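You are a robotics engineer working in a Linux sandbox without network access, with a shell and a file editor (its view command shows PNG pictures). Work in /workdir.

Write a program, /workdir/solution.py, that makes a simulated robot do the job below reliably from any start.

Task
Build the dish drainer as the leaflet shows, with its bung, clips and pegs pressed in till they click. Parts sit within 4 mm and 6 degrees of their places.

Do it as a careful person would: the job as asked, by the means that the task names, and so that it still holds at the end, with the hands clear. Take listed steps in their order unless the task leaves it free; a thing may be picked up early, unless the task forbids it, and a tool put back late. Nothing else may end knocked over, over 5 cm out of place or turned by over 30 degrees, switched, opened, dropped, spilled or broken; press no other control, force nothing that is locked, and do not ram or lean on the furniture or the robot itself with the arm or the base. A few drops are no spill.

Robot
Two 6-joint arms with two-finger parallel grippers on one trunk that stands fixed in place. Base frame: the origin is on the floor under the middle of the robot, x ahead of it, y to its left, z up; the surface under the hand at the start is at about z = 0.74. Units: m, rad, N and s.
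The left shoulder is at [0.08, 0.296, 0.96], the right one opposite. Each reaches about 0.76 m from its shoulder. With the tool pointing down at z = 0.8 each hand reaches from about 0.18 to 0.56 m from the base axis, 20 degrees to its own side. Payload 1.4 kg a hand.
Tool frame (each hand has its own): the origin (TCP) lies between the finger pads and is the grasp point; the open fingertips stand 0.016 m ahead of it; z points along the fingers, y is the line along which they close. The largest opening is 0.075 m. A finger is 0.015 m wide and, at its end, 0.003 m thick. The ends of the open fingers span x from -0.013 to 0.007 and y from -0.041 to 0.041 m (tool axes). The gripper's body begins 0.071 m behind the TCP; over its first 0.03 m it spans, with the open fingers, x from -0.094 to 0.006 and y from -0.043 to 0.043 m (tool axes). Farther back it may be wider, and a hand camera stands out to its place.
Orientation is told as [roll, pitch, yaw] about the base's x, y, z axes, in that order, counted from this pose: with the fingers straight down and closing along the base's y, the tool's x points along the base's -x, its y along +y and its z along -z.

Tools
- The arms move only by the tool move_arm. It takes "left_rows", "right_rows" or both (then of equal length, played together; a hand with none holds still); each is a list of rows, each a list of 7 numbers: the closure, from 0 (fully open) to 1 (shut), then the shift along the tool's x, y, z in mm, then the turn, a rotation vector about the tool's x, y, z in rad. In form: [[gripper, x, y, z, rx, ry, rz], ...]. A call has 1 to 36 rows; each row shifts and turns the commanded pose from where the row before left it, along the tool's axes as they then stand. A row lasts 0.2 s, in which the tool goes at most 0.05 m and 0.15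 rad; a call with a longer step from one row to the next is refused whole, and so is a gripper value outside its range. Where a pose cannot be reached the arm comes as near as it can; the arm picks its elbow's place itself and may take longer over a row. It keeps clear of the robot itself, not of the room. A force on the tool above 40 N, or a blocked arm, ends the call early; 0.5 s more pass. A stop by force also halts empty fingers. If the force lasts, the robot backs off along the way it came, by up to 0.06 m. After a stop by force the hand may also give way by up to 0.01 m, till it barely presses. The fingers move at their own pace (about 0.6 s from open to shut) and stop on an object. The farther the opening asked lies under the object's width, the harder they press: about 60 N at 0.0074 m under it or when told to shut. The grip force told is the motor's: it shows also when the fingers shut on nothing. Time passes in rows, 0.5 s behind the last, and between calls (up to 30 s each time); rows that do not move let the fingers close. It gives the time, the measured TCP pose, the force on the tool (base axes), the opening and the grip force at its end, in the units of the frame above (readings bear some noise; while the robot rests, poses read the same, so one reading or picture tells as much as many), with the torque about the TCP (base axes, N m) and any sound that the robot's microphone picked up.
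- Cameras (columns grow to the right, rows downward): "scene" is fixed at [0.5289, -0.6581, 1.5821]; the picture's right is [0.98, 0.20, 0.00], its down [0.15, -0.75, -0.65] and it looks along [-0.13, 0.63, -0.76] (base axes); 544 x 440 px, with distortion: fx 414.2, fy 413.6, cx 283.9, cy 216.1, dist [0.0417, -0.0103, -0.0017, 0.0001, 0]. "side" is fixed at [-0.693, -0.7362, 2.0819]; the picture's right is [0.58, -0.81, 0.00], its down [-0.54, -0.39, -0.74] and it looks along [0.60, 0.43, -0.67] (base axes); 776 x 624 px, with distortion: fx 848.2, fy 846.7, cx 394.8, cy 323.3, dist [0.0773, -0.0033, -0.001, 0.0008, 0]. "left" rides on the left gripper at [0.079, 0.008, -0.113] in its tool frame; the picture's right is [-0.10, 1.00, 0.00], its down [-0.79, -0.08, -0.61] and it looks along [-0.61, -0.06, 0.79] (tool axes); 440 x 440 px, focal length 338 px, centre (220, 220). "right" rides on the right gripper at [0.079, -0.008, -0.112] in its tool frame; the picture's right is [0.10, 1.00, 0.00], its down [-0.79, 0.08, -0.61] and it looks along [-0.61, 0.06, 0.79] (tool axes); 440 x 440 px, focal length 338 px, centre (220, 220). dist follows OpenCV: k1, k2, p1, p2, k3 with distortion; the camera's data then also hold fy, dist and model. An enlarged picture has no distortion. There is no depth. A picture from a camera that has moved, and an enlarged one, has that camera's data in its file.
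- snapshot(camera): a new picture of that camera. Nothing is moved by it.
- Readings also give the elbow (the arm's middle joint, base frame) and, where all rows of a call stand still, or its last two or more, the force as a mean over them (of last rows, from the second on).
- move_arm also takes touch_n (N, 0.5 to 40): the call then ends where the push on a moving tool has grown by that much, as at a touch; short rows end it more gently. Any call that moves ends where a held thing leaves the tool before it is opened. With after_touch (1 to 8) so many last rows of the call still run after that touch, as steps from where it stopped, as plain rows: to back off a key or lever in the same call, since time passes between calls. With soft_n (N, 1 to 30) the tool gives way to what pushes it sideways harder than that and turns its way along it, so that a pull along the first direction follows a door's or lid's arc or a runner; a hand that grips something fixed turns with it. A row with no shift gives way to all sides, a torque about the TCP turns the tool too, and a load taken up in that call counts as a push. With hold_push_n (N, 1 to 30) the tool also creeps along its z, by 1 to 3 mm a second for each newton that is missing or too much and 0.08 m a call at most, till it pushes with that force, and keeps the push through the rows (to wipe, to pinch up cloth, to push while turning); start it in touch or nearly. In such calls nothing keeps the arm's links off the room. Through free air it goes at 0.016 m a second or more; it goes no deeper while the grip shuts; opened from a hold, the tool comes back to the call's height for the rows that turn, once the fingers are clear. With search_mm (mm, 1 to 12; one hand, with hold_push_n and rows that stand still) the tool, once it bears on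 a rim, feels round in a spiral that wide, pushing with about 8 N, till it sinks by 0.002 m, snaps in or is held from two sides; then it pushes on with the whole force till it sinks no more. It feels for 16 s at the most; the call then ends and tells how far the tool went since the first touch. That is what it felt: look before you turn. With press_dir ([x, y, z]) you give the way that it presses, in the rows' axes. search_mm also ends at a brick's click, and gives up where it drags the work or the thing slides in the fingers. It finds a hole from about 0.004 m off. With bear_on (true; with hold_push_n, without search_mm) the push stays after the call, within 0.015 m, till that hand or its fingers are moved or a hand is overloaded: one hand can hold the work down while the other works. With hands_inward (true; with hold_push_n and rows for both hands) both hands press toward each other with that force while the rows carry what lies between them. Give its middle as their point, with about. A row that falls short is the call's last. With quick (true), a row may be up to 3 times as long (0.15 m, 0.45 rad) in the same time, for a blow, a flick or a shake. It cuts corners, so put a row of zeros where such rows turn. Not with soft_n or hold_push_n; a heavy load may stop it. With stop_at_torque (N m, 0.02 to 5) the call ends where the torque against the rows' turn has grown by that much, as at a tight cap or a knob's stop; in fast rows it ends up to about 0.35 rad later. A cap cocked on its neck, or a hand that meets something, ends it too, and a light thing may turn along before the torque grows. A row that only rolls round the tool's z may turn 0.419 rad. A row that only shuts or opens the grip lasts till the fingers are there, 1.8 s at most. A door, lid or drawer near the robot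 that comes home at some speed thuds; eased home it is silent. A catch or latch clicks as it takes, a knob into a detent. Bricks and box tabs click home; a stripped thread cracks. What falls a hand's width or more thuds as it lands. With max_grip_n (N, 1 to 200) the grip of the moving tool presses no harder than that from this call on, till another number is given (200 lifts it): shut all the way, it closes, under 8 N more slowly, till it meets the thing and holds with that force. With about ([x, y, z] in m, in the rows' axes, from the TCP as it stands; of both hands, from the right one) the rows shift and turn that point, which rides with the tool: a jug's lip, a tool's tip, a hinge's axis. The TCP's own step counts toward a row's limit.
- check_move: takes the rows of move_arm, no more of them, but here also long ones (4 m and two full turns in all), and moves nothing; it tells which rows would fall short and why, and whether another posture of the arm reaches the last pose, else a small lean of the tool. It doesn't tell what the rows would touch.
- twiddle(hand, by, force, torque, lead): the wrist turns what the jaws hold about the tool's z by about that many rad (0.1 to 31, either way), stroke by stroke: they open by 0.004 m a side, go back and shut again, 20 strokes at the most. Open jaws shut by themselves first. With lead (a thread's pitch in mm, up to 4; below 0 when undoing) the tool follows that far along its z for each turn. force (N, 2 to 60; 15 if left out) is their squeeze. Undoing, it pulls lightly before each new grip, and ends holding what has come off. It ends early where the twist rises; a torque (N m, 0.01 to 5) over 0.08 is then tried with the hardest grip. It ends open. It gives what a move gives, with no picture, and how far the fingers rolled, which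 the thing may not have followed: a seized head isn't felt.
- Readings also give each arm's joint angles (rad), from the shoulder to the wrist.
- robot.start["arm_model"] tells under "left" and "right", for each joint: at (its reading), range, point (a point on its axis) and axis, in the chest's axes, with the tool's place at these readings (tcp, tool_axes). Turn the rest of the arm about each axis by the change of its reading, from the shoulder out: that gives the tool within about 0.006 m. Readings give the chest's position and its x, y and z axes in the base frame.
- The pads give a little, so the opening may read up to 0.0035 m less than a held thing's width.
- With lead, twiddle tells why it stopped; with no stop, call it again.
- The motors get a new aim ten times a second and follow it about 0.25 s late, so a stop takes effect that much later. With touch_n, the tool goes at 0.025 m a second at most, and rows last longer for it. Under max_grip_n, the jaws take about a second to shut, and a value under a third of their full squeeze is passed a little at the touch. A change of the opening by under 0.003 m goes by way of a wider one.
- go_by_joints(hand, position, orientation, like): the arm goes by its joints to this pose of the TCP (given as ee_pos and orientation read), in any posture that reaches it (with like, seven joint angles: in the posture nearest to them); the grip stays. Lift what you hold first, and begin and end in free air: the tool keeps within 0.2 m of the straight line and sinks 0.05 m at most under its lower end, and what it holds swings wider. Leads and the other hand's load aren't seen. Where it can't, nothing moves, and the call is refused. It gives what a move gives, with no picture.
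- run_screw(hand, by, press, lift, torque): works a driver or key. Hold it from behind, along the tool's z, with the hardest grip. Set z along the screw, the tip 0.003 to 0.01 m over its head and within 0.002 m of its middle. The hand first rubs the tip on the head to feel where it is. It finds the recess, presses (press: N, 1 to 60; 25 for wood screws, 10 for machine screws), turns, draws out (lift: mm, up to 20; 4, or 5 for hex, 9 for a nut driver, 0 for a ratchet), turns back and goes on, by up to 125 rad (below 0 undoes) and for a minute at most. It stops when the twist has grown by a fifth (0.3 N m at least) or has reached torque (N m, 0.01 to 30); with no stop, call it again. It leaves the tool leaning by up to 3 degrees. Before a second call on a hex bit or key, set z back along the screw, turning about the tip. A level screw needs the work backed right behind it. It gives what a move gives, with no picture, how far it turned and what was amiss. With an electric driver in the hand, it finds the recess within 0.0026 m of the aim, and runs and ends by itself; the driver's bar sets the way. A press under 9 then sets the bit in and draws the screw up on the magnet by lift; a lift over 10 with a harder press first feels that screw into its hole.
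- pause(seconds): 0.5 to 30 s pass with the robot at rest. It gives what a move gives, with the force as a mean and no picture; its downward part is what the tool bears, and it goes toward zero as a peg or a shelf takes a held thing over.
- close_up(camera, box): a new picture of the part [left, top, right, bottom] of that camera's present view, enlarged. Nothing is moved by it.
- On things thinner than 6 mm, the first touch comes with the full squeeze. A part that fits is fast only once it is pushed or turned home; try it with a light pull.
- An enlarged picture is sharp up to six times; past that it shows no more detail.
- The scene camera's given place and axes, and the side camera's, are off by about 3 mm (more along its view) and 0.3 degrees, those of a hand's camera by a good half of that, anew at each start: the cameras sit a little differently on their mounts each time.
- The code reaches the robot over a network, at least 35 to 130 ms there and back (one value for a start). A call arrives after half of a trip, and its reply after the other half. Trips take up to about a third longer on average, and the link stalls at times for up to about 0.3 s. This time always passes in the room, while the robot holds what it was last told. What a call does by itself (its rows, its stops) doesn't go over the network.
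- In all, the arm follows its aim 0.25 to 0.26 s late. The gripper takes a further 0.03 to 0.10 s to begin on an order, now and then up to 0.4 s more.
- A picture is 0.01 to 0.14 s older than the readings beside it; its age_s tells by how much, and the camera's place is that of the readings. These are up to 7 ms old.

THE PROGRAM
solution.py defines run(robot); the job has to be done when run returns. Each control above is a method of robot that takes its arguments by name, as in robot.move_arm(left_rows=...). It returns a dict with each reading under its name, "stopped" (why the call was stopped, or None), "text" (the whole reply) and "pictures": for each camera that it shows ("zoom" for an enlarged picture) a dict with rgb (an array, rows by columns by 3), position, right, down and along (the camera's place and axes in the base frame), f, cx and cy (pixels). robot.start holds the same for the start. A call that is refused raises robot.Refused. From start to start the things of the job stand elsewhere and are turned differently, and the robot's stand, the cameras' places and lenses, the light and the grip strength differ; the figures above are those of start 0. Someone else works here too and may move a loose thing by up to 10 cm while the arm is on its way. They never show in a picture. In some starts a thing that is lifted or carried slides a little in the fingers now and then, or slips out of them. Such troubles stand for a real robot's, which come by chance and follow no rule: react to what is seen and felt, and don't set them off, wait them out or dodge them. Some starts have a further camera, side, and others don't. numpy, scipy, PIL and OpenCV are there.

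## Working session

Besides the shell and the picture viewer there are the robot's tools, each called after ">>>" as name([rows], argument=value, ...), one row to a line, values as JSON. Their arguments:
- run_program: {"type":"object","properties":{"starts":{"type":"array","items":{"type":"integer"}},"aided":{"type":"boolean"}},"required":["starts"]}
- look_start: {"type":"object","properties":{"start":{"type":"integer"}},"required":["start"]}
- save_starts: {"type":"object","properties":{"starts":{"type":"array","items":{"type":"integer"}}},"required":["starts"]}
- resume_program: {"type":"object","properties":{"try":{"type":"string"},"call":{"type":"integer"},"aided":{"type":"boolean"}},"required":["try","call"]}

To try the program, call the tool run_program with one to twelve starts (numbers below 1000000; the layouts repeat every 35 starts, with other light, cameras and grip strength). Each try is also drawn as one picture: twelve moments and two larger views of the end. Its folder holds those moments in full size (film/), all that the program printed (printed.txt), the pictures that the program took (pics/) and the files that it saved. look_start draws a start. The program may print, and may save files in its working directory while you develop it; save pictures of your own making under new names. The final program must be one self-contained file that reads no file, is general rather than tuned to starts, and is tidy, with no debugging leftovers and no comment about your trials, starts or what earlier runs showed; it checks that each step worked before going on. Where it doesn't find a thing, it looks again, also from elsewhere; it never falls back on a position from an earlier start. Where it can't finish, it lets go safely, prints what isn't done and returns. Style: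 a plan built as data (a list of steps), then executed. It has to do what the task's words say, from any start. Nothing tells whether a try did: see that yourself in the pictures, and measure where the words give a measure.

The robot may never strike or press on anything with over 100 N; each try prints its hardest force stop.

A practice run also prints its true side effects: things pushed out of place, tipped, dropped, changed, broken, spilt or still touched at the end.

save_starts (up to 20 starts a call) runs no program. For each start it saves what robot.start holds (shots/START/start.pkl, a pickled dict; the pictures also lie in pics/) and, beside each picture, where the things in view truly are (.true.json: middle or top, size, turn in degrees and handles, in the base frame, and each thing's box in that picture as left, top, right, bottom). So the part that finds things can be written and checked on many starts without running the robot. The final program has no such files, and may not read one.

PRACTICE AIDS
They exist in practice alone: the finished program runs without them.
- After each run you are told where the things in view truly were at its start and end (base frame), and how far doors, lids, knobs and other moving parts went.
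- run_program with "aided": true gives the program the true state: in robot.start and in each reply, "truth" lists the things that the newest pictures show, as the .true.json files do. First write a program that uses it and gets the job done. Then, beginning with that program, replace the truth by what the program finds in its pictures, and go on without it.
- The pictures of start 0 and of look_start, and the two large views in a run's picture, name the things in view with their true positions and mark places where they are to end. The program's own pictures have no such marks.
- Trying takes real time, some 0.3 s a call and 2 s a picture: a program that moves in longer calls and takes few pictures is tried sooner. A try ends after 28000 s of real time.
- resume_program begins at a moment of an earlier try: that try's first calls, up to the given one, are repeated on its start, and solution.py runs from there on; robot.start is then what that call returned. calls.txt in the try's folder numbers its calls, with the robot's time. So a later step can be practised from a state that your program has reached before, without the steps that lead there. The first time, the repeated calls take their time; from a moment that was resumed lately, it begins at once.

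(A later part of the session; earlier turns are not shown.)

```bash
cd /workdir; cat src/c_qkinds.py; cat src/c_parts.py; grep -n "pot" runs/047_start87/log.txt | head -80; ls runs/047_start87
```

```text
# ---------------------------------------------------------------- kinds of things and ways to hold them

PAD = at_mm(0, 0, 9)


@dataclass
class Grip:
    place: np.ndarray  # the tool's pose in the part's axes
    width: float
    cost: float
    skew: float = 0.0  # the angle between the pads and the faces that they close on
    head_on: bool = False  # whether the fingers have to come in along their own length


def grips(spots, closing, width, tilts, skews=(0,), both_ways=False, down=-Z, head_on=False):
    """Grips with the pads at (x, y, z, cost) spots, leaning about the line along which they close."""
    return [Grip(at_mm(x, y, z) @ pose(turn=np.c_[np.cross(way, down), way, down] @ rot(X * skew * DEG) @ rot(-Y * tilt * DEG))
                 @ inverse(PAD), width * MM, cost + (skew / 20) ** 2, skew * DEG, head_on)
            for x, y, z, cost in spots for tilt in tilts for skew in skews for way in (closing, -closing)[:1 + both_ways]]


def turns(axis, step):
    return pose(turn=rot(np.arange(0, 360, step)[:, None] * DEG * axis))


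@dataclass(eq=False)
class Kind:
    name: str
    shape: Shape
    colour: str
    count: int = 1
    twins: np.ndarray = field(default_factory=lambda: turns(Z, 360))  # the turns that leave it looking the same
    grips: list = field(default_factory=list)
    axis: np.ndarray = None  # if it is round
    sunk: float = 0.0  # how deep it sits in its seat
    slant: tuple = (0, 0)  # tilts (degrees) that dip its foot into the seat along x and y; below 0 if it hooks over it
    bite: float = 4 * MM  # how far it has to dip in till the seat guides it
    draw: float = 4.0  # the sideways force that its seat can take
    rough: list = field(default_factory=list)  # grips that only do for fetching it from an awkward place
    falls: tuple = ()  # the turns (degrees) in which it may lie after a fall
    prone: list = field(default_factory=list)  # the grips for it then

    @cached_property
    def rests(self):
        """Its poses on a level floor with its middle over the origin: upright, then fallen."""
        places = pose(turn=rot(np.array([(0, 0, 0), *self.falls]) * DEG))
        return [shifted(place, -np.r_[(place[:3, :3] @ self.shape.middle)[:2], min(0, *apply(place, self.shape.corners)[:, 2])])
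                for place in places]

    @property
    def good_fit(self):
        """The share of its outline that has to show in a picture; steel mirrors what lies round it."""
        return 0.3 if self.colour == "steel" else 0.42

    @property
    def good_merit(self):
        """How well a picture has to bear out a find; a few straight edges do for the plainest parts."""
        return 1.3 if self.name in ("divider", "peg", "pot") else 1.08

    @property
    def straddles(self):
        return self.name.endswith("clip")

    def slants(self):
        """The ways in which it can be drawn into its seat, each with the shift and tilt to start from."""
        along, across = self.slant
        ways = [unit(np.array([x, y, 0])) for x in ((-1, 1) if along else (0,)) for y in (-1, 1)]
        return [(way, np.r_[-1.7 * MM * way, np.sign(way[[1, 0]]) * [-across * DEG, along * DEG], 0]) for way in ways]

    @property
    def stands(self):
        return self.name not in ("divider", "peg")

    @property
    def foot(self):
        """Two points far apart that tell whether it is in its seat."""
        half = self.shape.high * (X, Y)[self.shape.high[:2].argmax()]
        return np.array([half, -half])


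TILTS = (-25, -12, 0, 10, 20, 30, 40, 50, 60)
LOW_TILTS = (-15, 0, 15, 30)
SKEWS = (-36, -27, -18, -9, 0, 9, 18, 27, 36)
POT_MOUTH = grips([(46.5, y, 78.5, 1.5) for y in (-7, -4, 4, 7)], X, 2.9, (52, 56), both_ways=True, head_on=True)
KINDS = {kind.name: kind for kind in (
    Kind("beam", BEAM, "black"),
    Kind("tray", TRAY, "plastic"),
    Kind("leaflet", LEAFLET, "plastic"),
    Kind("holder", HOLDER, "wood"),
    Kind("cradle", CRADLE, "wood", 1, turns(Z, 180)),
    Kind("side", SIDE, "brown", 2, sunk=21 * MM, slant=(1.2, 8),
         grips=grips([(30, 0, 94, 0), (42, 0, 100, 0.2), (30, 0, 75, 0.2), (0, 0, 33, 0.6), (-35, 0, 33, 3), (72, 0, 97, 2.5)],
                     Y, 8, TILTS, both_ways=True),
         falls=((90, 0, 0), (-90, 0, 0)),
         prone=[grip for face in (1, -1) for grip in grips([(x, face * y, LOW_TOP / 2, y / 5 - x / 50) for x in (-12, -38, -64) for y in (3.7, 5)],
                                                           Z, LOW_TOP, LOW_TILTS, both_ways=True, down=-Y * face)]),
    Kind("peg", PEG, "brown", 4, turns(Z, 15), axis=Z, sunk=11 * MM, slant=(8, 8),
         grips=grips([(0, 0, 60, 0), (0, 0, 80, 0.1)], Y, 12, TILTS), falls=((0, 91.4, 0), (0, 72, 0), (0, 108, 0)),
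         prone=grips([(x, 0, z, x / 5) for x in (1.5, 4) for z in (24, 36, 48, 90)], Y, 12, LOW_TILTS, both_ways=True, down=-X)),
    Kind("divider", DIVIDER, "black", 1, turns(Z, 180), sunk=81 * MM, slant=(12, 12), bite=8 * MM, draw=1.2,
         grips=grips([(0, y, z, abs(y) / 60 + (z < 90) / 3) for y in (0, -13, 13) for z in (94, 68, 48, 32)],
                     X, 3, (-60, -50, -38, *TILTS, 70)) + grips([(0, 0, 94.5, 1.5)], Y, 39, TILTS),
         falls=((0, 90, 0),),
         prone=grips([(x, 0, z, x - 5) for x in (5.8, 7) for z in (15, 35, 55)], Y, 39, (-10, 0, 10), both_ways=True, down=-X)),
    Kind("pot", POT, "plastic", 1, turns(Z, 180), sunk=14 * MM, slant=(2, 4),
         grips=grips([(0, 0, 70, 0), (25, 0, 70, 0.5), (-25, 0, 70, 0.5)], Y, 46, TILTS)
         + grips([(x, 21.5, 73, 1) for x in (-26, 26)], Y, 2.9, TILTS[:-3], both_ways=True)
         + grips([(46.5, 0, 73, 1.2)], X, 2.9, TILTS[:-3], both_ways=True),
         rough=grips([(x, 0, 76, 0) for x in (-36, 0, 36)], Y, 46, TILTS[2::2], SKEWS[2:-2:2])
         + grips([(x, 21.5, 77, 1) for x in (-30, 30)], Y, 2.9, TILTS[::2], SKEWS, True)
         + grips([(46.5, 0, 77, 1)], X, 2.9, TILTS[::2], SKEWS, True) + POT_MOUTH,
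         falls=((90, 0, 0), (0, 90, 0), (180, 0, 0)),
         prone=POT_MOUTH + grips([(32, 0, z, 0) for z in (25, 42, 60)], Y, 46, LOW_TILTS, both_ways=True, down=-X)
         + grips([(x, 0, 15, 0) for x in (-25, 0, 25)], Y, 46, (*LOW_TILTS, 45), both_ways=True, down=Z)),
    Kind("bung", BUNG, "blue", 1, turns(Z, 15), axis=Z, sunk=6 * MM, slant=(6, 6),
         grips=grips([(0, 0, 19, 0)], Y, 12, TILTS[1:4]) + grips([(0, 0, 21.5, 0.2)], Y, 12, TILTS),
         rough=grips([(0, 0, 21.5, 0)], Y, 12, TILTS, SKEWS), falls=((0, 116.6, 0), (0, 51, 0))),
    Kind("handle clip", HANDLE_CLIP, "black", 2, turns(Z, 180), sunk=9 * MM, slant=(0, -12),
         grips=grips([(0, 0, 18, 0), (0, 0, 20, 0.3), (12, 0, 19, 0.5), (-12, 0, 19, 0.5)], Y, 14.6, TILTS),
         rough=grips([(0, 0, 43.4, 0), (-22, 0, 42, 0.4), (22, 0, 42, 0.4), (-29, 0, 32, 0.7), (29, 0, 32, 0.7)], Y, 9.8, TILTS[::2], SKEWS),
         falls=((93, 0, 0),),
         prone=grips([(x, y, 27, y / 5) for x in (-29, 29) for y in (1, 3.5)], X, 9.8, LOW_TILTS, both_ways=True, down=-Y)),
    Kind("long clip", LONG_CLIP, "black", 2, turns(Z, 180), sunk=9 * MM, slant=(0, -12),
         grips=grips([(0, 0, 17, 0), (0, 0, 19, 0.3), (20, 0, 18, 0.6), (-20, 0, 18, 0.6)], Y, 14.6, TILTS),
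         rough=grips([(x, 0, 14, abs(x) / 80) for x in (-42, 0, 42)], Y, 14.6, TILTS[::2], SKEWS),
         falls=((90, 0, 0), (0, 180, 0)),
         prone=grips([(x, y, 13.35, y / 5) for x in (-42, 42) for y in (0.5, 3)], Z, 7.7, LOW_TILTS, both_ways=True, down=-Y)
         + grips([(x, 0, z, 0) for x in (-42, 42) for z in (9.5, 7)], Y, 14.6, (*LOW_TILTS, 45), both_ways=True, down=Z)),
    Kind("rod", ROD, "steel", 7, (turns(Z, 180)[:, None] @ turns(Y, 6)).reshape(-1, 4, 4), axis=Y, sunk=13 * MM, slant=(0, -2.5),
         grips=grips([(0, y, 1.5, (y / 40) ** 2) for y in (0, -20, 20, -40, 40)], X, 10, (-30, -15, 0, 15, 30, 45)),
         rough=grips([(0, y, z, (y / 70) ** 2 + (z - 1.5) ** 2 / 3) for y in (-99, -80, -55, 0, 55, 80, 99) for z in (1.5, 3, 4.3, 5.3)],
                     X, 10, (-30, -15, 0, 14, 26, 36, 45))),
)}

# ---------------------------------------------------------------- the kit, in mm
# Each part has its origin at the middle of its foot and lies as in the finished drainer:
# x from the low end of the sides to the high end, y from the pegs to the pot.

FLOOR = 5
SLOT_Y, SLOT_TOP = 105, 26
SOCKET_Y, SOCKET_XS, SOCKET_TOP = -147.1, (75, 25, -25, -75), 17.7
DRAIN_X, DRAIN_TOP = -45, 10.8
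POCKET_Y, POCKET_TOP = 145.1, 19.2
LOW_NOTCHES, LOW_BED, LOW_TOP = (1, -25, -51, -77), 36.6, 49.4
HIGH_NOTCHES, HIGH_BED, HIGH_TOP = (78.2, 54.2, 30.2), 107, 120
CLIP_LEG, PEG_SHANK = 9.5, 11
BOARD, CRADLE_ROD_Z = 8, 21
HOLDER_SLOTS, HOLDER_PEGS, HOLDER_PEG_Y, HOLDER_DIVIDER = (65, 0), (82.5, 27.5, -27.5, -82.5), -70, (-160, -60)


def comb(ends, notches, bed, top):
    """The teeth of a side, their corners chamfered."""
    marks = [ends[0], *(x for notch in sorted(notches) for x in about(notch, 11)), ends[1]]
    return [Solid([(x, y, z) for y in (-3.8, 3.8) for x, z in
                   ((a, bed), (b, bed), (a, top - 1.6), (b, top - 1.6),
                    (a + 1.6 * (a != ends[0]), top), (b - 1.6 * (b != ends[1]), top))], "brown")
            for a, b in zip(marks[::2], marks[1::2])]


def clip(length, leg_x):
    return [box(about(0, length), (-7.3, 7.3), (CLIP_LEG, 17.2), "black")] + \
           [box(about(x, 8.7), (side * 4.4, side * 7.3), (0, CLIP_LEG), "black") for x in (-leg_x, leg_x) for side in (-1, 1)]


def handle():
    path = [(29, 17.2, 0)] + [(17 + 12 * np.cos(a), 31.4 + 12 * np.sin(a), a) for a in np.linspace(0, np.pi / 2, 4)]
    path += [(-x, z, np.pi - a) for x, z, a in path[::-1]]
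    angles = np.arange(12)[:, None] * np.pi / 6
    rings = [(x, 0, z) + 4.9 * (np.cos(angles) * (np.cos(a), 0, np.sin(a)) + np.sin(angles) * Y) for x, z, a in path]
    return [Solid(np.vstack(pair), "black") for pair in zip(rings, rings[1:])]


TRAY = Shape([box((-105, 105), (-176.1, 176.1), (2.6, FLOOR), "plastic"),
              *walls((0, 0), (204, 346.2), 3, (FLOOR, 13.5), "plastic"),
              *(w for y in (SLOT_Y, -SLOT_Y) for w in walls((0, y), (181.2, 9.1), 4.6, (FLOOR, SLOT_TOP), "plastic")),
              *(s for x in SOCKET_XS for s in socket(x, SOCKET_Y, (FLOOR, SOCKET_TOP), 19.5, 8.6, "plastic")),
              *socket(DRAIN_X, 0, (FLOOR, DRAIN_TOP), 29.7, 16.3, "plastic"),
              *walls((0, POCKET_Y), (97.5, 47.6), 2.8, (FLOOR, POCKET_TOP), "plastic")], 4)
HOLDER = Shape([box((-199, 102), (-100, 90), (0, BOARD), "wood"),
                *(w for y in HOLDER_SLOTS for w in walls((0, y), (182, 9.5), 4.7, (BOARD, 22.6), "wood")),
                *(turned([(BOARD, 21.6), (21, 21.6)], "wood", (x, HOLDER_PEG_Y, 0)) for x in HOLDER_PEGS),
                *walls(HOLDER_DIVIDER, (4.5, 41), 3.5, (BOARD, 23), "wood")], 5)
CRADLE = Shape([box((-147.3, 147.3), (-80, 80), (0, BOARD), "wood"),
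                *(box((-145, 145), about(y, 10), (BOARD, 16.5), "wood") for y in (-70, 70)),
                *(box(np.clip(about(x, 26), -145, 145), about(y, 10), (16.5, 23.5), "wood")
                  for x in range(-140, 141, 40) for y in (-70, 70))], 5)
SIDE = Shape([box((-90, 90), (-3.8, 3.8), (0, LOW_BED), "brown"), box((18.2, 90), (-3.8, 3.8), (LOW_BED, HIGH_BED), "brown"),
              *comb((-90, 18.2), LOW_NOTCHES, LOW_BED, LOW_TOP), *comb((18.2, 90), HIGH_NOTCHES, HIGH_BED, HIGH_TOP)])
ROD = Shape([turned([(-110.5, 10), (110.5, 10)], "steel", axis=Y),
             *(turned([(end * 110.5, 13), (end * 115.5, 13)], "black", axis=Y) for end in (-1, 1))])
LONG_CLIP = Shape(clip(104, 26))
HANDLE_CLIP = Shape(clip(72, 12) + handle())
BUNG = Shape([turned([(0, 16), (6.2, 16)], "blue"), turned([(6.2, 26), (9, 26)], "blue"),
              turned([(9, 12), (23, 12), (24, 10)], "blue")])
PEG = Shape([turned([(0, 7.6), (PEG_SHANK, 7.6)], "brown"), turned([(PEG_SHANK, 15.9), (14.5, 15.9)], "brown"),
             turned([(14.5, 11.6), (98.4, 11.6), (103, 7)], "brown")])
POT = Shape([box((-48, 48), (-23, 23), (0, 3), "plastic"), *walls((0, 0), (90.2, 40.2), 2.9, (3, 84.5), "plastic"),
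             *(box((a * 2.2, a * 5.9), (b * 16.3, b * 20.1), (3, 80.7), "plastic") for a in (-1, 1) for b in (-1, 1))])
DIVIDER = Shape([box((-1.5, 1.5), (-19.5, 19.5), (0, 100), "black")])


# ---------------------------------------------------------------- the gripper, in tool axes

def finger(side):
    """A finger, its pad lying in the plane y = 0."""
    tip, knee, root, top = ([(x, side * y, z) for x in xs for y in ys] for z, xs, ys in (
        (16, (-6.5, 6.2), (0, 2.7)), (-7.5, (-27, 6.2), (0.4, 6.3)),
        (-50.5, (-68, 6.6), (4.4, 23.6)), (-58, (-74, 6.6), (4.4, 24))))
    return Shape([Solid(tip + knee, "robot"), Solid(knee + root, "robot"), Solid(root + top, "robot"),
                  box((-97, -60), (side * 4, side * 24), (-67, -50), "robot"),
                  box((-94, 6.6), (-side * 38, side * 24), (-68, -58), "robot")])


FINGERS = {side: finger(side) for side in (-1, 1)}
PALM = Shape([box((-94, 6), (-43, 43), (-85, -68), "robot"), box((-95, -75), (-15, 15), (-107, -84), "robot"),
              turned([(-85, 58), (-200, 58)], "robot", (-44, 0, 0), sides=12)], 8)
HAND_CAMERA = Shape([box((72, 101), (-21, 21), (-136, -107), "robot"), box((-20, 80), (-12, 12), (-135, -112), "robot")], 8)


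# ---------------------------------------------------------------- the surroundings

TABLE_Z = 0.74
TABLE = Shape([box((-1500, 1500), (-1500, 1500), (-40, 0), "table")])
LEAFLET = Shape([Solid([(x + t, y, z) for x, z in ((0, 0), (153, 260)) for y in (-207, 207) for t in (0, 3)], "plastic"),
                 box((3, 190), (-205, 205), (0, 1), "plastic")], 8)
BEAM = Shape([box((-65, 164.5), (-433, 433), (797, 859), "black")], 7)
POSTS = Shape([turned([(859, 70), (1600, 70)], "robot", (-45, 0, 0), sides=8),
               *(turned([(859, 116), (965, 116)], "robot", (60, y, 0), sides=12) for y in (-300, 300))], 15)
WALL = Shape([box((-400, 900), (45, 50), (700, 1400), "robot"), box((-400, 650), (-50, 50), (1140, 1260), "robot")], 20)
57:[46]   fit 41 scene pot0 0.00 0 sur 0.0 e0.00 [0. 0. 0.] [0. 0. 0.]
58:[46]      trial pot0 merit 0.00 [ 140. -278.  782.] up [0. 0. 1.] h 7
59:[46]      confirm pot0 False merit 0.00
60:[47]   fit 42 scene pot0 0.45 123 sur 3.7 e0.28 [ -9.5 -23.   -4. ] [-7.5 -0.9  3.1]
61:[47]      trial pot0 merit 0.00 [140. 222. 782.] up [0. 0. 1.] h 7
62:[47]      confirm pot0 False merit 0.00
63:[48]   fit 43 scene pot0 0.00 0 sur 0.0 e0.00 [0. 0. 0.] [0. 0. 0.]
64:[48]      trial pot0 merit 0.00 [135. 162. 782.] up [0. 0. 1.] h 7
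65:[48]      confirm pot0 False merit 0.00
66:[49]   fit 44 scene pot0 0.00 0 sur 0.0 e0.00 [0. 0. 0.] [0. 0. 0.]
67:[49]      trial pot0 merit 0.00 [140. 222. 782.] up [0. 0. 1.] h 7
68:[49]      confirm pot0 False merit 0.00
85:[55]   fit 49 scene pot0 0.00 0 sur 0.0 e0.00 [0. 0. 0.] [0. 0. 0.]
86:[55]      trial pot0 merit 0.00 [ 135. -288.  782.] up [0. 0. 1.] h 7
87:[55]      confirm pot0 False merit 0.00
88:[56]   fit 50 scene pot0 0.00 0 sur 0.0 e0.00 [0. 0. 0.] [0. 0. 0.]
89:[56]      trial pot0 merit 0.00 [ 115. -318.  782.] up [0. 0. 1.] h 7
90:[56]      confirm pot0 False merit 0.00
91:[57]   fit 51 scene pot0 0.40 500 sur 2.5 e0.16 [ 1.7 -2.6  0. ] [-2.1  4.7  2.1]
92:[57]      trial pot0 merit 0.00 [ 230. -403.  782.] up [0. 0. 1.] h 7
93:[57]      confirm pot0 False merit 0.00
94:[58]   fit 52 scene pot0 0.00 0 sur 0.0 e0.00 [0. 0. 0.] [0. 0. 0.]
95:[58]      trial pot0 merit 0.00 [ 130. -303.  782.] up [0. 0. 1.] h 7
96:[58]      confirm pot0 False merit 0.00
103:[62]   fit 55 scene pot0 0.00 0 sur 3.6 e0.40 [-5.5  6.8  2. ] [-1.7 -3.8  2.9]
104:[62]      trial pot0 merit 0.00 [150. 227. 782.] up [0. 0. 1.] h 7
105:[62]      confirm pot0 False merit 0.00
106:[63]   fit 56 scene pot0 0.40 36 sur 1.6 e0.22 [-5.6  0.7  3.3] [-2.4  5.   4.5]
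107:[63]      trial pot0 merit 0.00 [145. 187. 782.] up [0. 0. 1.] h 7
108:[63]      confirm pot0 False merit 0.00
109:[64]   fit 57 scene pot0 0.37 101 sur 3.4 e0.04 [-7.2 -3.  -0.5] [-4.7 -3.9  2.8]
110:[64]      trial pot0 merit 0.00 [155. 267. 782.] up [0. 0. 1.] h 7
111:[64]      confirm pot0 False merit 0.00
112:[65]   fit 58 scene pot0 0.00 0 sur 0.0 e0.00 [0. 0. 0.] [0. 0. 0.]
113:[65]      trial pot0 merit 0.00 [140. 142. 782.] up [0. 0. 1.] h 7
114:[65]      confirm pot0 False merit 0.00
146:[77]   fit 71 side pot0 0.00 0 sur 0.0 e0.00 [0. 0. 0.] [0. 0. 0.]
147:[77]      trial pot0 merit 0.00 [160.  32. 782.] up [0. 0. 1.] h 7
148:[77]      confirm pot0 False merit 0.00
149:[78]   fit 72 side pot0 0.00 0 sur 0.0 e0.00 [0. 0. 0.] [0. 0. 0.]
150:[78]      trial pot0 merit 0.00 [170.  62. 782.] up [0. 0. 1.] h 7
151:[78]      confirm pot0 False merit 0.00
152:[79]   fit 73 side pot0 0.00 0 sur 0.0 e0.00 [0. 0. 0.] [0. 0. 0.]
153:[79]      trial pot0 merit 0.00 [115. -53. 782.] up [0. 0. 1.] h 7
154:[79]      confirm pot0 False merit 0.00
155:[80]   fit 74 side pot0 0.00 0 sur 0.0 e0.00 [0. 0. 0.] [0. 0. 0.]
156:[80]      trial pot0 merit 0.00 [160.  52. 782.] up [0. 0. 1.] h 7
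157:[80]      confirm pot0 False merit 0.00
158:[82]   fit 75 side pot0 0.29 281 sur 1.7 e0.04 [-5.3  6.6  3.5] [ 0.2  0.5 -0.6]
159:[82]      trial pot0 merit 0.00 [ 210. -443.  782.] up [0. 0. 1.] h 7
160:[82]      confirm pot0 False merit 0.00
161:[83]   fit 76 side pot0 0.23 381 sur 3.4 e0.04 [ 4.6 13.1  2.2] [  0.9  -2.  -14.3]
162:[83]      trial pot0 merit 0.00 [ 200. -443.  782.] up [0. 0. 1.] h 7
163:[83]      confirm pot0 False merit 0.00
164:[84]   fit 77 side pot0 0.14 295 sur 2.5 e0.04 [ -2.1 -19.6  -1.6] [-1.3 -1.   1.3]
165:[84]      trial pot0 merit 0.00 [ 215. -453.  782.] up [0. 0. 1.] h 7
166:[84]      confirm pot0 False merit 0.00
188:[93]   fit 85 side pot0 0.00 0 sur 0.0 e0.00 [0. 0. 0.] [0. 0. 0.]
189:[93]      trial pot0 merit 0.00 [170. 222. 782.] up [0. 0. 1.] h 7
190:[93]      confirm pot0 False merit 0.00
191:[94]   fit 86 side pot0 0.00 0 sur 0.0 e0.00 [0. 0. 0.] [0. 0. 0.]
192:[94]      trial pot0 merit 0.00 [165. 237. 782.] up [0. 0. 1.] h 7
193:[94]      confirm pot0 False merit 0.00
194:[95]   fit 87 side pot0 0.00 0 sur 0.0 e0.00 [0. 0. 0.] [0. 0. 0.]
195:[95]      trial pot0 merit 0.00 [170. 202. 782.] up [0. 0. 1.] h 7
196:[95]      confirm pot0 False merit 0.00
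197:[96]   fit 88 side pot0 0.00 0 sur 2.8 e0.03 [ 20.6   9.8 -10.6] [5.6 7.8 2.2]
198:[96]      trial pot0 merit 0.00 [180. 262. 782.] up [0. 0. 1.] h 7
199:[96]      confirm pot0 False merit 0.00
208:[104]   fit 93 right pot0 0.33 500 sur 3.1 e0.09 [ 0.3 -2.3  5.4] [-1.6 -1.6 -0.6]
209:[104]      trial pot0 merit 0.00 [ 210. -360.  782.] up [0. 0. 1.] h 7
210:[104]      confirm pot0 False merit 0.00
211:[105]   fit 94 right pot0 0.20 500 sur 5.6 e0.03 [-4.7  8.7 -8.4] [-0.7 -1.1 23.3]
212:[105]      trial pot0 merit 0.00 [ 220. -360.  782.] up [0. 0. 1.] h 7
213:[105]      confirm pot0 False merit 0.00
214:[106]   fit 95 right pot0 0.30 500 sur 1.7 e0.07 [ 5.5  7.9 14.8] [ 6.9 -5.6  2.1]
215:[106]      trial pot0 merit 0.00 [ 235. -340.  782.] up [0. 0. 1.] h 7
216:[106]      confirm pot0 False merit 0.00
217:[107]   fit 96 right pot0 0.02 500 sur 0.5 e0.02 [-1.9 -3.7 10.3] [-0.2 -0.3 -2.4]
218:[107]      trial pot0 merit 0.00 [ 225. -360.  782.] up [0. 0. 1.] h 7
calls.txt
cell.pkl
ck0145.pkl
ck0159.pkl
ck0169.pkl
ck0183.pkl
ck0205.pkl
ck0217.pkl
ck0236.pkl
ck0249.pkl
ck0261.pkl
ck0274.pkl
ck0286.pkl
ck0299.pkl
ck0314.pkl
ck0328.pkl
ck0346.pkl
ck0359.pkl
ck0381.pkl
ck0393.pkl
ck0402.pkl
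ck0418.pkl
ck0440.pkl
ck0454.pkl
ck0472.pkl
ck0491.pkl
ck0506.pkl
ck0521.pkl
ck0541.pkl
ck0556.pkl
ck0574.pkl
ck0591.pkl
ck0613.pkl
ck0633.pkl
ck0651.pkl
ck0664.pkl
ck0688.pkl
ck0701.pkl
ck0721.pkl
ck0734.pkl
ck0752.pkl
ck0766.pkl
ck0781.pkl
ck0793.pkl
ck0806.pkl
ck0818.pkl
ck0838.pkl
ck0944.pkl
ck0952.pkl
ck0960.pkl
ck0968.pkl
ck0976.pkl
ck0984.pkl
film
film.png
fits.pkl
log.txt
pics
printed.txt
solution.py
v
```

```bash
cd /workdir; cat src/l_hands.py src/j_grasp.py src/m_job.py
```

```text
# ---------------------------------------------------------------- taking things and putting them in place

class Lost(Trouble):
    """A thing is not where it was believed to be."""

    def __init__(self, thing, where):
        super().__init__("the %s is not %s" % (thing.kind.name, where))
        self.thing = thing


class Jammed(Trouble):
    """A part has missed its seat time after time."""

    def __init__(self, arm):
        super().__init__("the %s does not go in" % arm.held.kind.name)
        self.arm = arm


class Stranded(Trouble):
    """No way is seen to take a part to its seat."""


class Slid(Trouble):
    """A part is still held, but not as before."""


def posture(arm, tool):
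    postures, room = arm.hand.joints_for(tool[None])
    if room[0] < 0.01:
        raise Trouble("out of the %s arm's reach" % arm.name)
    return postures[0]


def grasp(cell, thing, hold):
    """Close the fingers on a thing, looking at it on the way."""
    arm, grip, planned = hold.arm, hold.grip, thing.middle
    cell.attempt = arm, hold.tool(thing.place)
    arm.set_gap(hold.opening)
    travel(cell, arm, posture(arm, hold.tool(thing.place, Access.HOVER)))
    thing.loosen(thing.looseness(1.5, 1))
    if not cell.look(arm.camera, [thing], tries=3):
        raise Lost(thing, "where it was")
    if np.linalg.norm(thing.middle - planned) > 9 * MM and not hold.aloft:
        raise Trouble("the %s has to be taken another way" % thing.kind.name)
    tool, thing.touched = hold.tool(thing.place), True
    tips = min(apply(place, shape.corners)[:, 2].min() for shape, place in arm.gripper(tool, hold.opening)[:2])
    short = max(0, cell.table.place[2, 3] - tips) / -hold.way(tool)[2]
    arm.settle(hold.tool(thing.place, 28 * MM), hold.way(tool))
    for _ in range(3):
        arm.glide(hold.tool(thing.place, short), pace=8 * MM, kept=0.8, learn=0.5)
        cell.look(arm.camera, [thing], tries=3)
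        say('at grip',tw(difference(arm.hand.place,hold.tool(thing.place,short))),'short %.1f'%(short*1e3))  #D
        if distance(arm.hand.place, hold.tool(thing.place, short)) < (1.3 if short else 2.5) * MM:
            break
    if short > MM or thing.corners[:, 2].max() < tips + 4 * MM:  # the fingers have to get right down, and can once nearly shut
        arm.set_gap(grip.width + 5 * MM)
        arm.push(-Z * 1.5, hold.tool(thing.place), 5)
    arm.set_gap(0)
    say('closed gap %.1f'%(arm.gap*1e3),arm.reply[arm.name+'_grasp_force'],tw(difference(arm.hand.place,hold.tool(thing.place))))  #D
    if not -4.5 * MM < arm.gap - grip.width < 2 * MM + grip.width * abs(grip.skew) / 2:
        arm.set_gap(hold.opening)
        raise Lost(thing, "gripped")
    tool = nudged(grip.place, difference(hold.tool(thing.place), arm.hand.place) * [1, 0, 1, 0, 1, 0])
    thing.reset(arm.hand, inverse(tool), np.zeros((6, 6)))
    thing.pinned = thing.kind.axis is Y or any(grip is other for other in thing.kind.grips)
    unsure = 6 if thing.pinned else 3 + 0.6 * abs(grip.skew) / DEG
    thing.loosen(thing.looseness(np.array([1.5, 5, 1.5]), np.array([unsure, 1.5 if thing.pinned else 4, unsure])))
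    arm.held, arm.grip, arm.dropped = thing, grip, False


def seen_held(cell, arm):
    return cell.look(arm.camera, [arm.held], tries=3) or any(cell.refind(camera, arm.held, 9, 14) for camera in (arm.camera, *cell.cameras))


def seen_elsewhere(cell, arm):
    """Look at a held part with the table, then the tray behind it, and come back if it shows there."""
    used = [arm.goal]
    for target in (np.array([0.42, arm.side * 0.15, TABLE_Z]), cell.tray.middle):
        q = viewpoint(cell, arm, target, used, lowest=0.93, farthest=0.44)
        if q is not None and not arm.empty:
            used.append(q)
            travel(cell, arm, q)
            if seen_held(cell, arm):
                travel(cell, arm, used[0])
                return True
    return False


def check_hold(cell, arm):
    """Measure how a part lies in the fingers, in which it may have slid or turned."""
    thing, before = arm.held, arm.held.local
    if arm.empty or not (seen_held(cell, arm) or seen_elsewhere(cell, arm)):
        raise Lost(thing, "in the hand")
    if distance(before, thing.local) > 5 * MM or angle(before, thing.local) > 5 * DEG:
        if any(cell.refind(camera, thing, 9, 7, margin=0.2) for camera in cell.cameras):
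            cell.look(arm.camera, [thing])
    say('in hand',tw(difference(arm.grip.place,inverse(arm.held.local))),'gap %.1f'%(arm.gap*1e3))  #D


def pick(cell, thing, hold):
    """Take a thing and lift it clear of what it stood in."""
    grasp(cell, thing, hold)
    hold.arm.shift(Z * (thing.kind.sunk + 20 * MM), pace=8 * MM, learn=0)
    check_hold(cell, hold.arm)


def hand_over(cell, place, give, take):
    giver, thing = give.arm, give.arm.held
    travel(cell, giver, posture(giver, give.tool(place)))
    check_hold(cell, giver)
    grasp(cell, thing, replace(take, twin=inverse(give.twin) @ take.twin))
    giver.set_gap(give.opening)
    giver.held = None
    giver.shift(-giver.hand.place[:3, 2] * Access.HOVER, pace=10 * MM)
    thing.loosen(thing.looseness(1, 1))
    check_hold(cell, take.arm)


class Placing:
    """Puts the part that an arm holds into a step's seat."""

    def __init__(self, cell, arm, step):
        self.cell, self.arm, self.step, self.thing, self.kind = cell, arm, step, arm.held, arm.held.kind
        grip = replace(arm.grip, place=inverse(self.thing.local))
        space = Space(cell, arm, [cell.other(arm)], least=-MM)
        self.hold = Access(space, self.kind, step.place(cell), [grip], seat=not step.on_table).hold(0)
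        if not self.hold:
            raise Trouble("no way to seat the %s as it is held" % self.kind.name)

    def st(self,n): say(n,tw(self.misfit),'F',self.arm.force)  #D

    def tool(self, height, twist=np.zeros(6)):
        """The tool's pose with the part above its seat, and shifted and tilted by a twist."""
        return nudged(self.step.place(self.cell), twist + np.r_[Z * height, 0, 0, 0]) @ self.hold.twin @ inverse(self.thing.local)

    @property
    def misfit(self):
        """How far the part is off its seat: a twist in the seat's axes."""
        return difference(self.step.place(self.cell), self.thing.place @ inverse(self.hold.twin))

    def watch(self, sure=0.45 * MM):
        """Measure the part and what is to carry it, with one camera after another till both are known well enough."""
        cell, step, thing, seen = self.cell, self.step, self.thing, []
        points = np.vstack([thing.corners, apply(step.place(cell), thing.shape.frame)])
        points = np.vstack([points + d * 0.04 for d in (X, -X, Y, -Y)])
        witnesses = [] if step.on_table else list(dict.fromkeys([step.stand or cell.tray, *step.carriers(cell)]))
        if self.arm.held:
            thing.loosen(thing.looseness(0.5, 0.6))
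        for camera in (self.arm.camera, *cell.cameras):
            seen += cell.look(camera, witnesses + [thing], points)
            doubt = max(np.diag(cell.belief.doubt(thing, carrier)[1])[:2].max() for carrier in step.carriers(cell))
            placed = step.on_table or any(witness in seen for witness in witnesses)
            if thing in seen and placed and (np.sqrt(doubt) < sure or step.on_table or camera is not self.arm.camera):
                break
        if not placed:
            raise Lost(witnesses[0], "where it was")
        return thing in seen

    def line_up(self, twist, within):
        """Bring the part to just above its seat, judged by the cameras."""
        dip = abs(twist[[4, 3]]) @ self.kind.shape.high[:2]
        for attempt in range(4):
            self.arm.settle(self.tool(self.step.depth + 5 * MM + max(dip, 2 * MM), twist), -Z)
            if not self.watch():
                check_hold(self.cell, self.arm)
                raise Slid("the %s has moved in the fingers" % self.kind.name)
            self.st('line up')  #D
            if abs(self.misfit - twist)[:2].max() < within + 0.2 * MM * attempt:
                break

    @property
    def caught(self):
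        """Whether the part has dipped far enough into its seat."""
        return self.misfit[2] < self.step.depth - self.kind.bite

    def lower(self, height):
        self.arm.shift(-Z * (self.arm.hand.pose_at(self.arm.goal) - self.tool(height))[2, 3], pace=4 * MM, kept=0.9, learn=0)

    def drop_in(self):
        self.line_up(np.zeros(6), 3 * MM if self.step.on_table or self.step.stand is self.cell.tray else 0.7 * MM)
        if self.step.depth > 15 * MM:
            self.lower(self.step.depth - self.kind.bite - 6 * MM)
            if not self.caught:
                return
        self.lower(0)
        self.arm.push(-Z * 4)

    def slant_in(self):
        """Let one edge dip in first, draw it against the seat's wall, and right the part there."""
        arm, kind, depth, (ways, twists) = self.arm, self.kind, self.step.depth, zip(*self.kind.slants())
        postures, room = arm.hand.joints_for(np.array([self.tool(depth, twist) for twist in twists]))
        clear = Space(self.cell, arm).clearance(postures, arm.gap, 8 * MM)
        outward = np.sign(np.array(ways)[:, 1] * self.step.hosts[0].seat[1, 3]) if kind.straddles else 0
        best = np.argmax(np.minimum(room / 0.15, clear / (8 * MM)) * (1 + 0.4 * outward) + 0.01 * room)
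        twist, draw = twists[best], self.step.place(self.cell)[:3, :3] @ ways[best] * kind.draw
        self.line_up(twist, 1.0 * MM)
        arm.glide(self.tool(depth - MM, twist), pace=3 * MM, kept=0.9, learn=0)
        arm.push(-Z * 2)
        self.st('rest')  #D
        arm.push(draw - Z * 2, self.tool(depth - MM, twist * [0, 0, 0, 1, 1, 1]), 5)
        self.st('drawn')  #D
        arm.push(0.75 * draw - Z * (0 if kind.straddles else 3), self.tool(depth - kind.bite), 6)
        self.st('righted')  #D
        if kind.straddles:
            if outward[best] < 0:
                arm.push(-0.75 * draw, rows=8)
            self.set_upright(depth - kind.bite)
        if depth > 30 * MM:
            arm.push(-Z * 3, rows=6)
            self.st('eased')  #D
            if not self.caught:
                return
        arm.push(-Z * 4, self.tool(0, self.upright), 4 + int(depth / (6 * MM)))

    @property
    def upright(self):
        """The twist from a clip's seat to where that seat is when its side does not lean."""
        return difference(self.step.place(self.cell), self.step.plumb(self.cell)) * [0, 1, 0, 1, 0, 0] * self.kind.straddles

    def set_upright(self, height):
        """With a clip's legs astride a side, bring that side upright: a leaning one jams the rods."""
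        self.arm.push(np.zeros(3), self.tool(height, self.upright), 5)
        for attempt in range(3):
            self.arm.hand.moved(self.arm.hand.q, 0.3)
            self.cell.sway(1)
            self.watch(sure=1)
            self.st('upright'); say(tw(self.misfit-self.upright))  #D
            if (abs(self.misfit - self.upright)[:2] < np.array([0.7, 1.0]) * MM).all():
                break
            self.arm.glide(self.tool(height, self.upright), pace=3 * MM, kept=0.9, learn=0.5)

    def press(self):
        """Push harder by steps, as long as the part is in its seat's mouth but not home."""
        step = self.step
        for force in (8, 12, 16, 21, 27) if step.clicks else () if step.stand else (7, 10):
            home = self.cell.robot.clicked if step.clicks else self.misfit[2] < 3 * MM
            started = (force == 8 or self.misfit[2] < max(step.depth - 4 * MM, 4.5 * MM)) if step.clicks else self.caught
            if home or not started or abs(self.misfit[:2]).max() > 7 * MM:
                return
            self.arm.push(-Z * force)
            self.st('push %d'%force)  #D

    def seat(self):
        """Gives whether the part has gone home."""
        arm, step, robot = self.arm, self.step, self.cell.robot
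        self.cell.attempt = arm, self.tool(0)
        travel(self.cell, arm, posture(arm, self.tool(step.depth + 20 * MM)))
        robot.clicked, tight = False, (self.kind.straddles or self.kind.name == "divider") and not step.stand
        for attempt in range(4):
            self.thing.loosen(self.thing.looseness(0.3, 0.3))
            self.watch(sure=0)
            checkpoint(self.cell,'lined up')  #D
            self.slant_in() if tight or (attempt and step.stand in (None, self.cell.holder)) else self.drop_in()
            self.st('down')  #D
            self.press()
            sunk = self.misfit[2] < (6 if step.stand else 4.5) * MM
            arm.push(-Z * 1.5, shifted(arm.hand.pose_at(arm.goal), Z * min(0, self.misfit[2]) * step.clicks), 4)
            self.cell.sway(0.5 * bool(step.hosts))
            if robot.clicked if step.clicks else sunk and self.looks_home():
                return True
            arm.shift(Z * max(4 * MM, step.depth + 12 * MM - self.misfit[2]), pace=6 * MM, learn=0)
            self.thing.loosen(self.thing.looseness(1, 2))
            check_hold(self.cell, arm)
        return False

    @property
    def off(self):
        """How far the worse end of the part is from its place, at the seat's mouth: sideways, and above it."""
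        foot = self.kind.foot + Z * max(0, self.step.depth - 21 * MM)
        ends = apply(inverse(self.step.place(self.cell)) @ self.thing.place @ inverse(self.hold.twin), foot) - foot
        return np.linalg.norm(ends[:, :2], axis=1).max(), ends[:, 2].max()

    def looks_home(self):
        """Whether the cameras agree with the arm that the part is down, for it may have given way in the fingers."""
        self.thing.loosen(self.thing.looseness(0.7, 1.5))
        self.arm.hand.moved(self.arm.hand.q, 0.5)
        seen = self.watch(sure=0.6 * MM)
        self.st('home? %s %.1f %.1f'%(seen,self.off[0]*1e3,self.off[1]*1e3))  #D
        limits = (7, 5.5) if self.step.stand else (6, 4.5) if self.kind.name == "rod" else (3.5, 3)
        return self.step.on_table or not seen or (self.off < np.array(limits) * MM).all()

    def let_go(self):
        """Gives whether the part then sits in its seat."""
        cell, arm, thing, step = self.cell, self.arm, self.thing, self.step
        carrier = step.carriers(cell)[0]
        arm.set_gap(min(self.hold.opening, arm.grip.width + 11 * MM))
        arm.held = None
        thing.reset(carrier, inverse(carrier.place) @ step.place(cell) @ self.hold.twin, np.zeros((6, 6)))
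        arm.shift(-self.hold.way(arm.hand.place) * Access.HOVER, pace=8 * MM, learn=0)
        thing.fitted = step.clicks and cell.robot.clicked
        thing.loosen(thing.looseness(*(0.4, 0.4) if thing.fitted else (2, 2)))
        seen = self.watch(sure=0) or thing.fitted or any(cell.refind(camera, thing, 7, 8) for camera in (*cell.cameras, arm.camera))
        self.st('left %s %.1f %.1f'%(seen,self.off[0]*1e3,self.off[1]*1e3))  #D
        seated = thing.fitted or step.stand or max(self.off) < 4 * MM
        thing.rename(inverse(self.hold.twin))
        if len(step.hosts) > 1:
            thing.hand_to(cell.tray)
        if not seen:
            raise Lost(thing, "where it was put")
        return seated


def put(cell, arm, step):
    """Seat what an arm holds, and let go of it."""
    for _ in range(3):
        try:
            placing = Placing(cell, arm, step)
            home = placing.seat()
            break
        except Slid:
            home = False
    if not home:
        raise Jammed(arm)
    if not placing.let_go():
        raise Trouble("the %s is not in its seat" % step.part)
    if not step.stand:
        play = spread(np.array([0.5, 1.5 if step.part == "rod" else 0.4, 0.4]), np.array([1, 0.2, 0.3]))
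        carrier = step.carriers(cell)[0]
        cell.belief.learn(placing.thing, carrier, inverse(carrier.place) @ step.place(cell), np.linalg.inv(play))

# ---------------------------------------------------------------- choosing how to take hold

@dataclass
class Hold:
    arm: Arm
    grip: Grip
    twin: np.ndarray
    aloft: bool
    opening: float = 0.0
    cost: float = 0.0

    def tool(self, place, back=0.0):
        """The tool's pose for a thing at this pose, or some way back along the open fingers' way in."""
        tool = place @ self.twin @ self.grip.place
        return shifted(tool, -back * self.way(tool)) if back else tool

    def way(self, tool):
        return tool[:3, 2] if self.aloft or self.grip.head_on else unit(-Z + tool[:3, 1] * tool[2, 1])


class Access:
    """The ways in which one arm can hold a kind of thing at one pose, and come and go."""

    HOVER = 45 * MM

    def __init__(self, space, kind, place, grips=None, aloft=False, seat=False):
        self.seat, self.least = seat, 6 * MM if aloft else space.least
        self.slanted = [nudged(shifted(place, Z * kind.sunk), twist) for _, twist in kind.slants()] * (seat and kind.straddles)
        self.space, self.kind, self.place, self.grips, self.aloft = space, kind, place, grips or kind.grips, aloft
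        self.tools = place @ kind.twins @ np.array([grip.place for grip in self.grips])[:, None]
        self.rise, tools = 0.0 if aloft else max(kind.sunk + 20 * MM, self.HOVER), self.tools.reshape(-1, 4, 4)
        usable = (tools[:, 2, 2] < -0.2) & (abs(tools[:, 2, 1]) < 0.85)
        room = np.zeros(len(tools))
        if usable.any():
            room[usable] = np.minimum(*(space.arm.hand.joints_for(shifted(tools[usable], Z * z))[1] for z in (-5 * MM, self.rise)))
        costs = 1.5 * (1 + tools[:, 2, 2]) + 3 * tools[:, 2, 1] ** 2 + (0.2 / np.maximum(room, 0.01)) ** 2
        sight = unit((inverse(tools @ space.arm.camera.local) @ place @ np.r_[Z * kind.sunk, 1])[:, :3])
        costs += (np.maximum(np.arccos(sight[:, 2]) - 25 * DEG, 0) / (11 * DEG)) ** 2 * seat
        for tool in space.mishaps:
            costs += 4 * np.exp(-(distance(tools, tool) / (15 * MM)) ** 2 - (angle(tools, tool) / (15 * DEG)) ** 2)
        self.costs = np.where(room > 0.04 + 15 * space.least, costs, np.inf).reshape(len(self.grips), -1)
        self.bounds, self.holds = self.costs.min(1), {}

    def hold(self, g):
        """The cheapest hold with one of the grips that keeps clear of everything, or None."""
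        if g not in self.holds:
            best = None
            for t in np.argsort(self.costs[g])[:14]:
                if self.costs[g, t] + 0.3 < (best.cost if best else np.inf):
                    best = min(filter(None, (self.check(g, t), best)), key=lambda hold: hold.cost, default=None)
            self.holds[g], self.bounds[g] = best, best.cost if best else np.inf
        return self.holds[g]

    def best(self, count):
        """The same access with only a few grips, the cheapest that work here."""
        own = np.array([grip.cost for grip in self.grips])
        order = (g for g in np.argsort(own + self.bounds) if np.isfinite(self.bounds[g]) and self.hold(g))
        grips = [self.grips[g] for g in itertools.islice(order, count)]
        return grips and Access(self.space, self.kind, self.place, grips)

    def check(self, g, t, space=None):
        hold, space, least = Hold(self.space.arm, self.grips[g], self.kind.twins[t], self.aloft), space or self.space, self.least
        tools = [hold.tool(self.place, back) for back in (0, 12 * MM, 28 * MM, self.HOVER)]
        postures, room = hold.arm.hand.joints_for(np.array(tools + [shifted(tools[0], Z * self.rise)]))
        found, holding = [], postures[:1]
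        if self.slanted:
            tilted, spare = hold.arm.hand.joints_for(hold.tool(np.array(self.slanted)))
            room, holding = np.r_[room, spare + 0.02], np.r_[holding, tilted]
        for spare in (10 * MM, 5.5 * MM) if room.min() > 0.025 + 12 * self.space.least else ():
            opening = hold.grip.width + 2 * spare
            tips = 1.5 * MM + spare * abs(tools[0][2, 1])
            clear = space.clearance(postures, opening, least + 10 * MM, least=least, tips=tips).min()
            if self.seat and clear > least:
                clear = min(clear, space.clearance(holding, hold.grip.width, least + 10 * MM, tips=tips).min())
            clear += 2 * MM - least
            if clear > 2 * MM:
                found.append(replace(hold, opening=opening, cost=self.costs[g, t] + (3 * MM / clear) ** 2 + (2.5 * MM / spare) ** 2))
            if clear > 7 * MM or clear < -6 * MM:
                break
        return min(found, key=lambda hold: hold.cost, default=None)


def cheapest(*accesses, under=np.inf):
    """One grip that suits all these accesses: its cost and the hold for each, or None."""
    own, best = np.array([grip.cost for grip in accesses[0].grips]), None
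    for g in np.argsort(own + sum(access.bounds for access in accesses)):
        holds = [access.hold(g) for access in accesses if own[g] + sum(a.bounds[g] for a in accesses) + 0.3 < under]
        if len(holds) == len(accesses) and all(holds) and own[g] + sum(hold.cost for hold in holds) < under:
            under = own[g] + sum(hold.cost for hold in holds)
            best = (under, *holds)
    return best

# ---------------------------------------------------------------- carrying out the plan

def fetch(cell, step, later):
    """Take a part for a step. Gives the arm that then holds it, and the seat or stop that it is bound for."""
    planner = Planner(cell, step, later)
    move = planner.move() or planner.clearing() or Planner(cell, step, later, least=-MM).move() or planner.nearer()
    if not move:
        raise Stranded("no %s is within reach" % step.part)
    thing, arm = move.thing, move.take.arm
    last = move.put.tool(move.goal.place(cell)) if move.put else level(0.35, 0, TABLE_Z) @ pose(turn=FINGERS_DOWN)
    say('=====',tag(thing),arm.name,'cost %.1f'%move.cost,((move.take.grip.place@PAD)[:3,3]*1e3).round(),'lean %.0f'%(np.arccos(-move.take.tool(thing.place)[2,2])/DEG),'relay' if move.goal is not step else 'handover' if move.meeting else '')  #D
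    park(cell, cell.other(arm), [move.take.tool(thing.place), move.meeting[1].tool(move.meeting[0]) if move.meeting else last])
    pick(cell, thing, move.take)
    if not move.put:
        raise Lost(thing, "held fit to be seated")
    if move.meeting:
        hand_over(cell, *move.meeting)
        park(cell, arm, [last])
    return move.put.arm, move.goal


def advance(cell, step, later):
    """Bring a part to a step's seat, or to where the other hand can take it on."""
    arm, goal, cell.attempt = next((arm for arm in cell.arms if arm.held), None), step, None
    if arm:
        check_hold(cell, arm)
        park(cell, cell.other(arm), [Placing(cell, arm, step).tool(0)])
    else:
        arm, goal = fetch(cell, step, later)
    thing = arm.held
    put(cell, arm, goal)
    if goal is step:
        step.thing, thing.fitted = thing, True


def set_aside(cell, arm):
    """Put down what an arm holds: in a free place of its own if it can, else flat on the table."""
    thing, unseen = arm.held, []
    for stop in free_places(cell, thing) + (free_patches(cell, thing)[::4] if thing.kind.stands else []):
        try:
            if stop.stand not in unseen:
                return put(cell, arm, stop)
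        except Lost as lost:
            unseen.append(lost.thing)
        except Trouble:
            pass
        if thing in unseen or not arm.held:
            break
    if arm.held and not arm.empty:
        lay_down(cell, arm)
    arm.held, thing.known = None, False


def lay_down(cell, arm):
    """Lower what an arm holds onto a free patch of the table till it touches, and let go."""
    thing, space, found = arm.held, Space(cell, arm), []
    hang = arm.hand.place[2, 3] - thing.corners[:, 2].min()
    for rank, stop in enumerate(free_patches(cell, thing)):
        step = np.r_[(stop.place(cell)[:3, 3] - thing.middle)[:2], space.floor + hang + 0.03 - arm.hand.place[2, 3]]
        tools = np.array([shifted(arm.hand.place, step + Z * rise) for rise in (0, 0.05, -0.05)])
        postures, room = arm.hand.joints_for(tools)
        if room.min() > 0.05:
            gap = space.gaps(thing.shape, (shifted(tools[0], -Z * 0.025) @ thing.local)[None], 0.05, tips=1.0)[0]
            inland = min(0.12, abs(stop.place(cell)[:2, 3] - cell.extent).min())
            found.append((gap + space.clearance(postures[:2], arm.gap, 0.03).min() + 0.6 * inland - 0.4 * MM * rank, postures[1]))
    if found:
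        travel(cell, arm, max(found, key=lambda patch: patch[0])[1])
    arm.shift(-Z * (arm.hand.place[2, 3] - TABLE_Z), pace=5 * MM, touch_n=6)
    arm.set_gap(min(arm.gap + 0.02, arm.OPEN))
    thing.hand_to(cell.table)


def withdraw(cell, lost=None):
    """Get both hands empty and out of the way."""
    for arm in cell.arms:
        if arm.held and arm.empty:
            arm.held.hand_to(cell.table)
            arm.held.known, arm.held = False, None
        elif arm.held is lost and lost:
            lay_down(cell, arm)
            arm.held = None
        elif arm.held:
            set_aside(cell, arm)
    if lost:
        lost.known = False
    for arm in cell.arms:
        park(cell, arm)


def recover(cell, trouble, part):
    """Clear the hands, and look anew at whatever the trouble puts in doubt."""
    lost = getattr(trouble, "thing", None)
    if lost and not lost.kind.grips:
        for arm in cell.arms:
            park(cell, arm)
        if follow_fixtures(cell) and any(arm.held and arm.held.kind.name == part for arm in cell.arms):
            return
        lost = None
    withdraw(cell, lost)
    if isinstance(trouble, Stranded):
        recheck(cell, part)
    take_stock(cell, part)
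    if isinstance(trouble, Jammed):
        trouble.arm.hand.forget(0.5)
        calibrate(cell, trouble.arm)


def carry_out(cell, step, later):
    """Do one step, trying again after a mishap."""
    pending, count = None, 0
    for _ in range(14):
        try:
            if pending:
                recover(cell, pending, step.part)
            pending = None
            advance(cell, step, later)
        except Trouble as trouble:
            say('TROUBLE',trouble); checkpoint(cell,'trouble')  #D
            pending, count = trouble, count + 1
            cell.mishaps += [cell.attempt] if cell.attempt else []
            if count > 6:
                raise
        checkpoint(cell,'done')  #D
        if step.thing:
            return
    raise Trouble("the %s does not get to its seat" % step.part)


def build(cell, plan):
    for number, step in enumerate(plan):
        if not step.thing:
            carry_out(cell, step, plan[number + 1:])
            close_catches(cell, plan)
    withdraw(cell)
    straighten(cell, plan)
    close_catches(cell, plan)


def run(robot):
    cell, plan = Cell(robot), leaflet()
    try:
        survey(cell)
        build(cell, plan)
    except Trouble as trouble:
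        cell.faults.append(str(trouble))
    try:
        withdraw(cell)
    except Trouble as trouble:
        cell.faults.append("the hands are not clear: %s" % trouble)
    cell.faults += ["%s not fitted" % step.part for step in plan if not step.thing]
    print("Not done: %s." % "; ".join(cell.faults) if cell.faults else "The dish drainer is built.")
```

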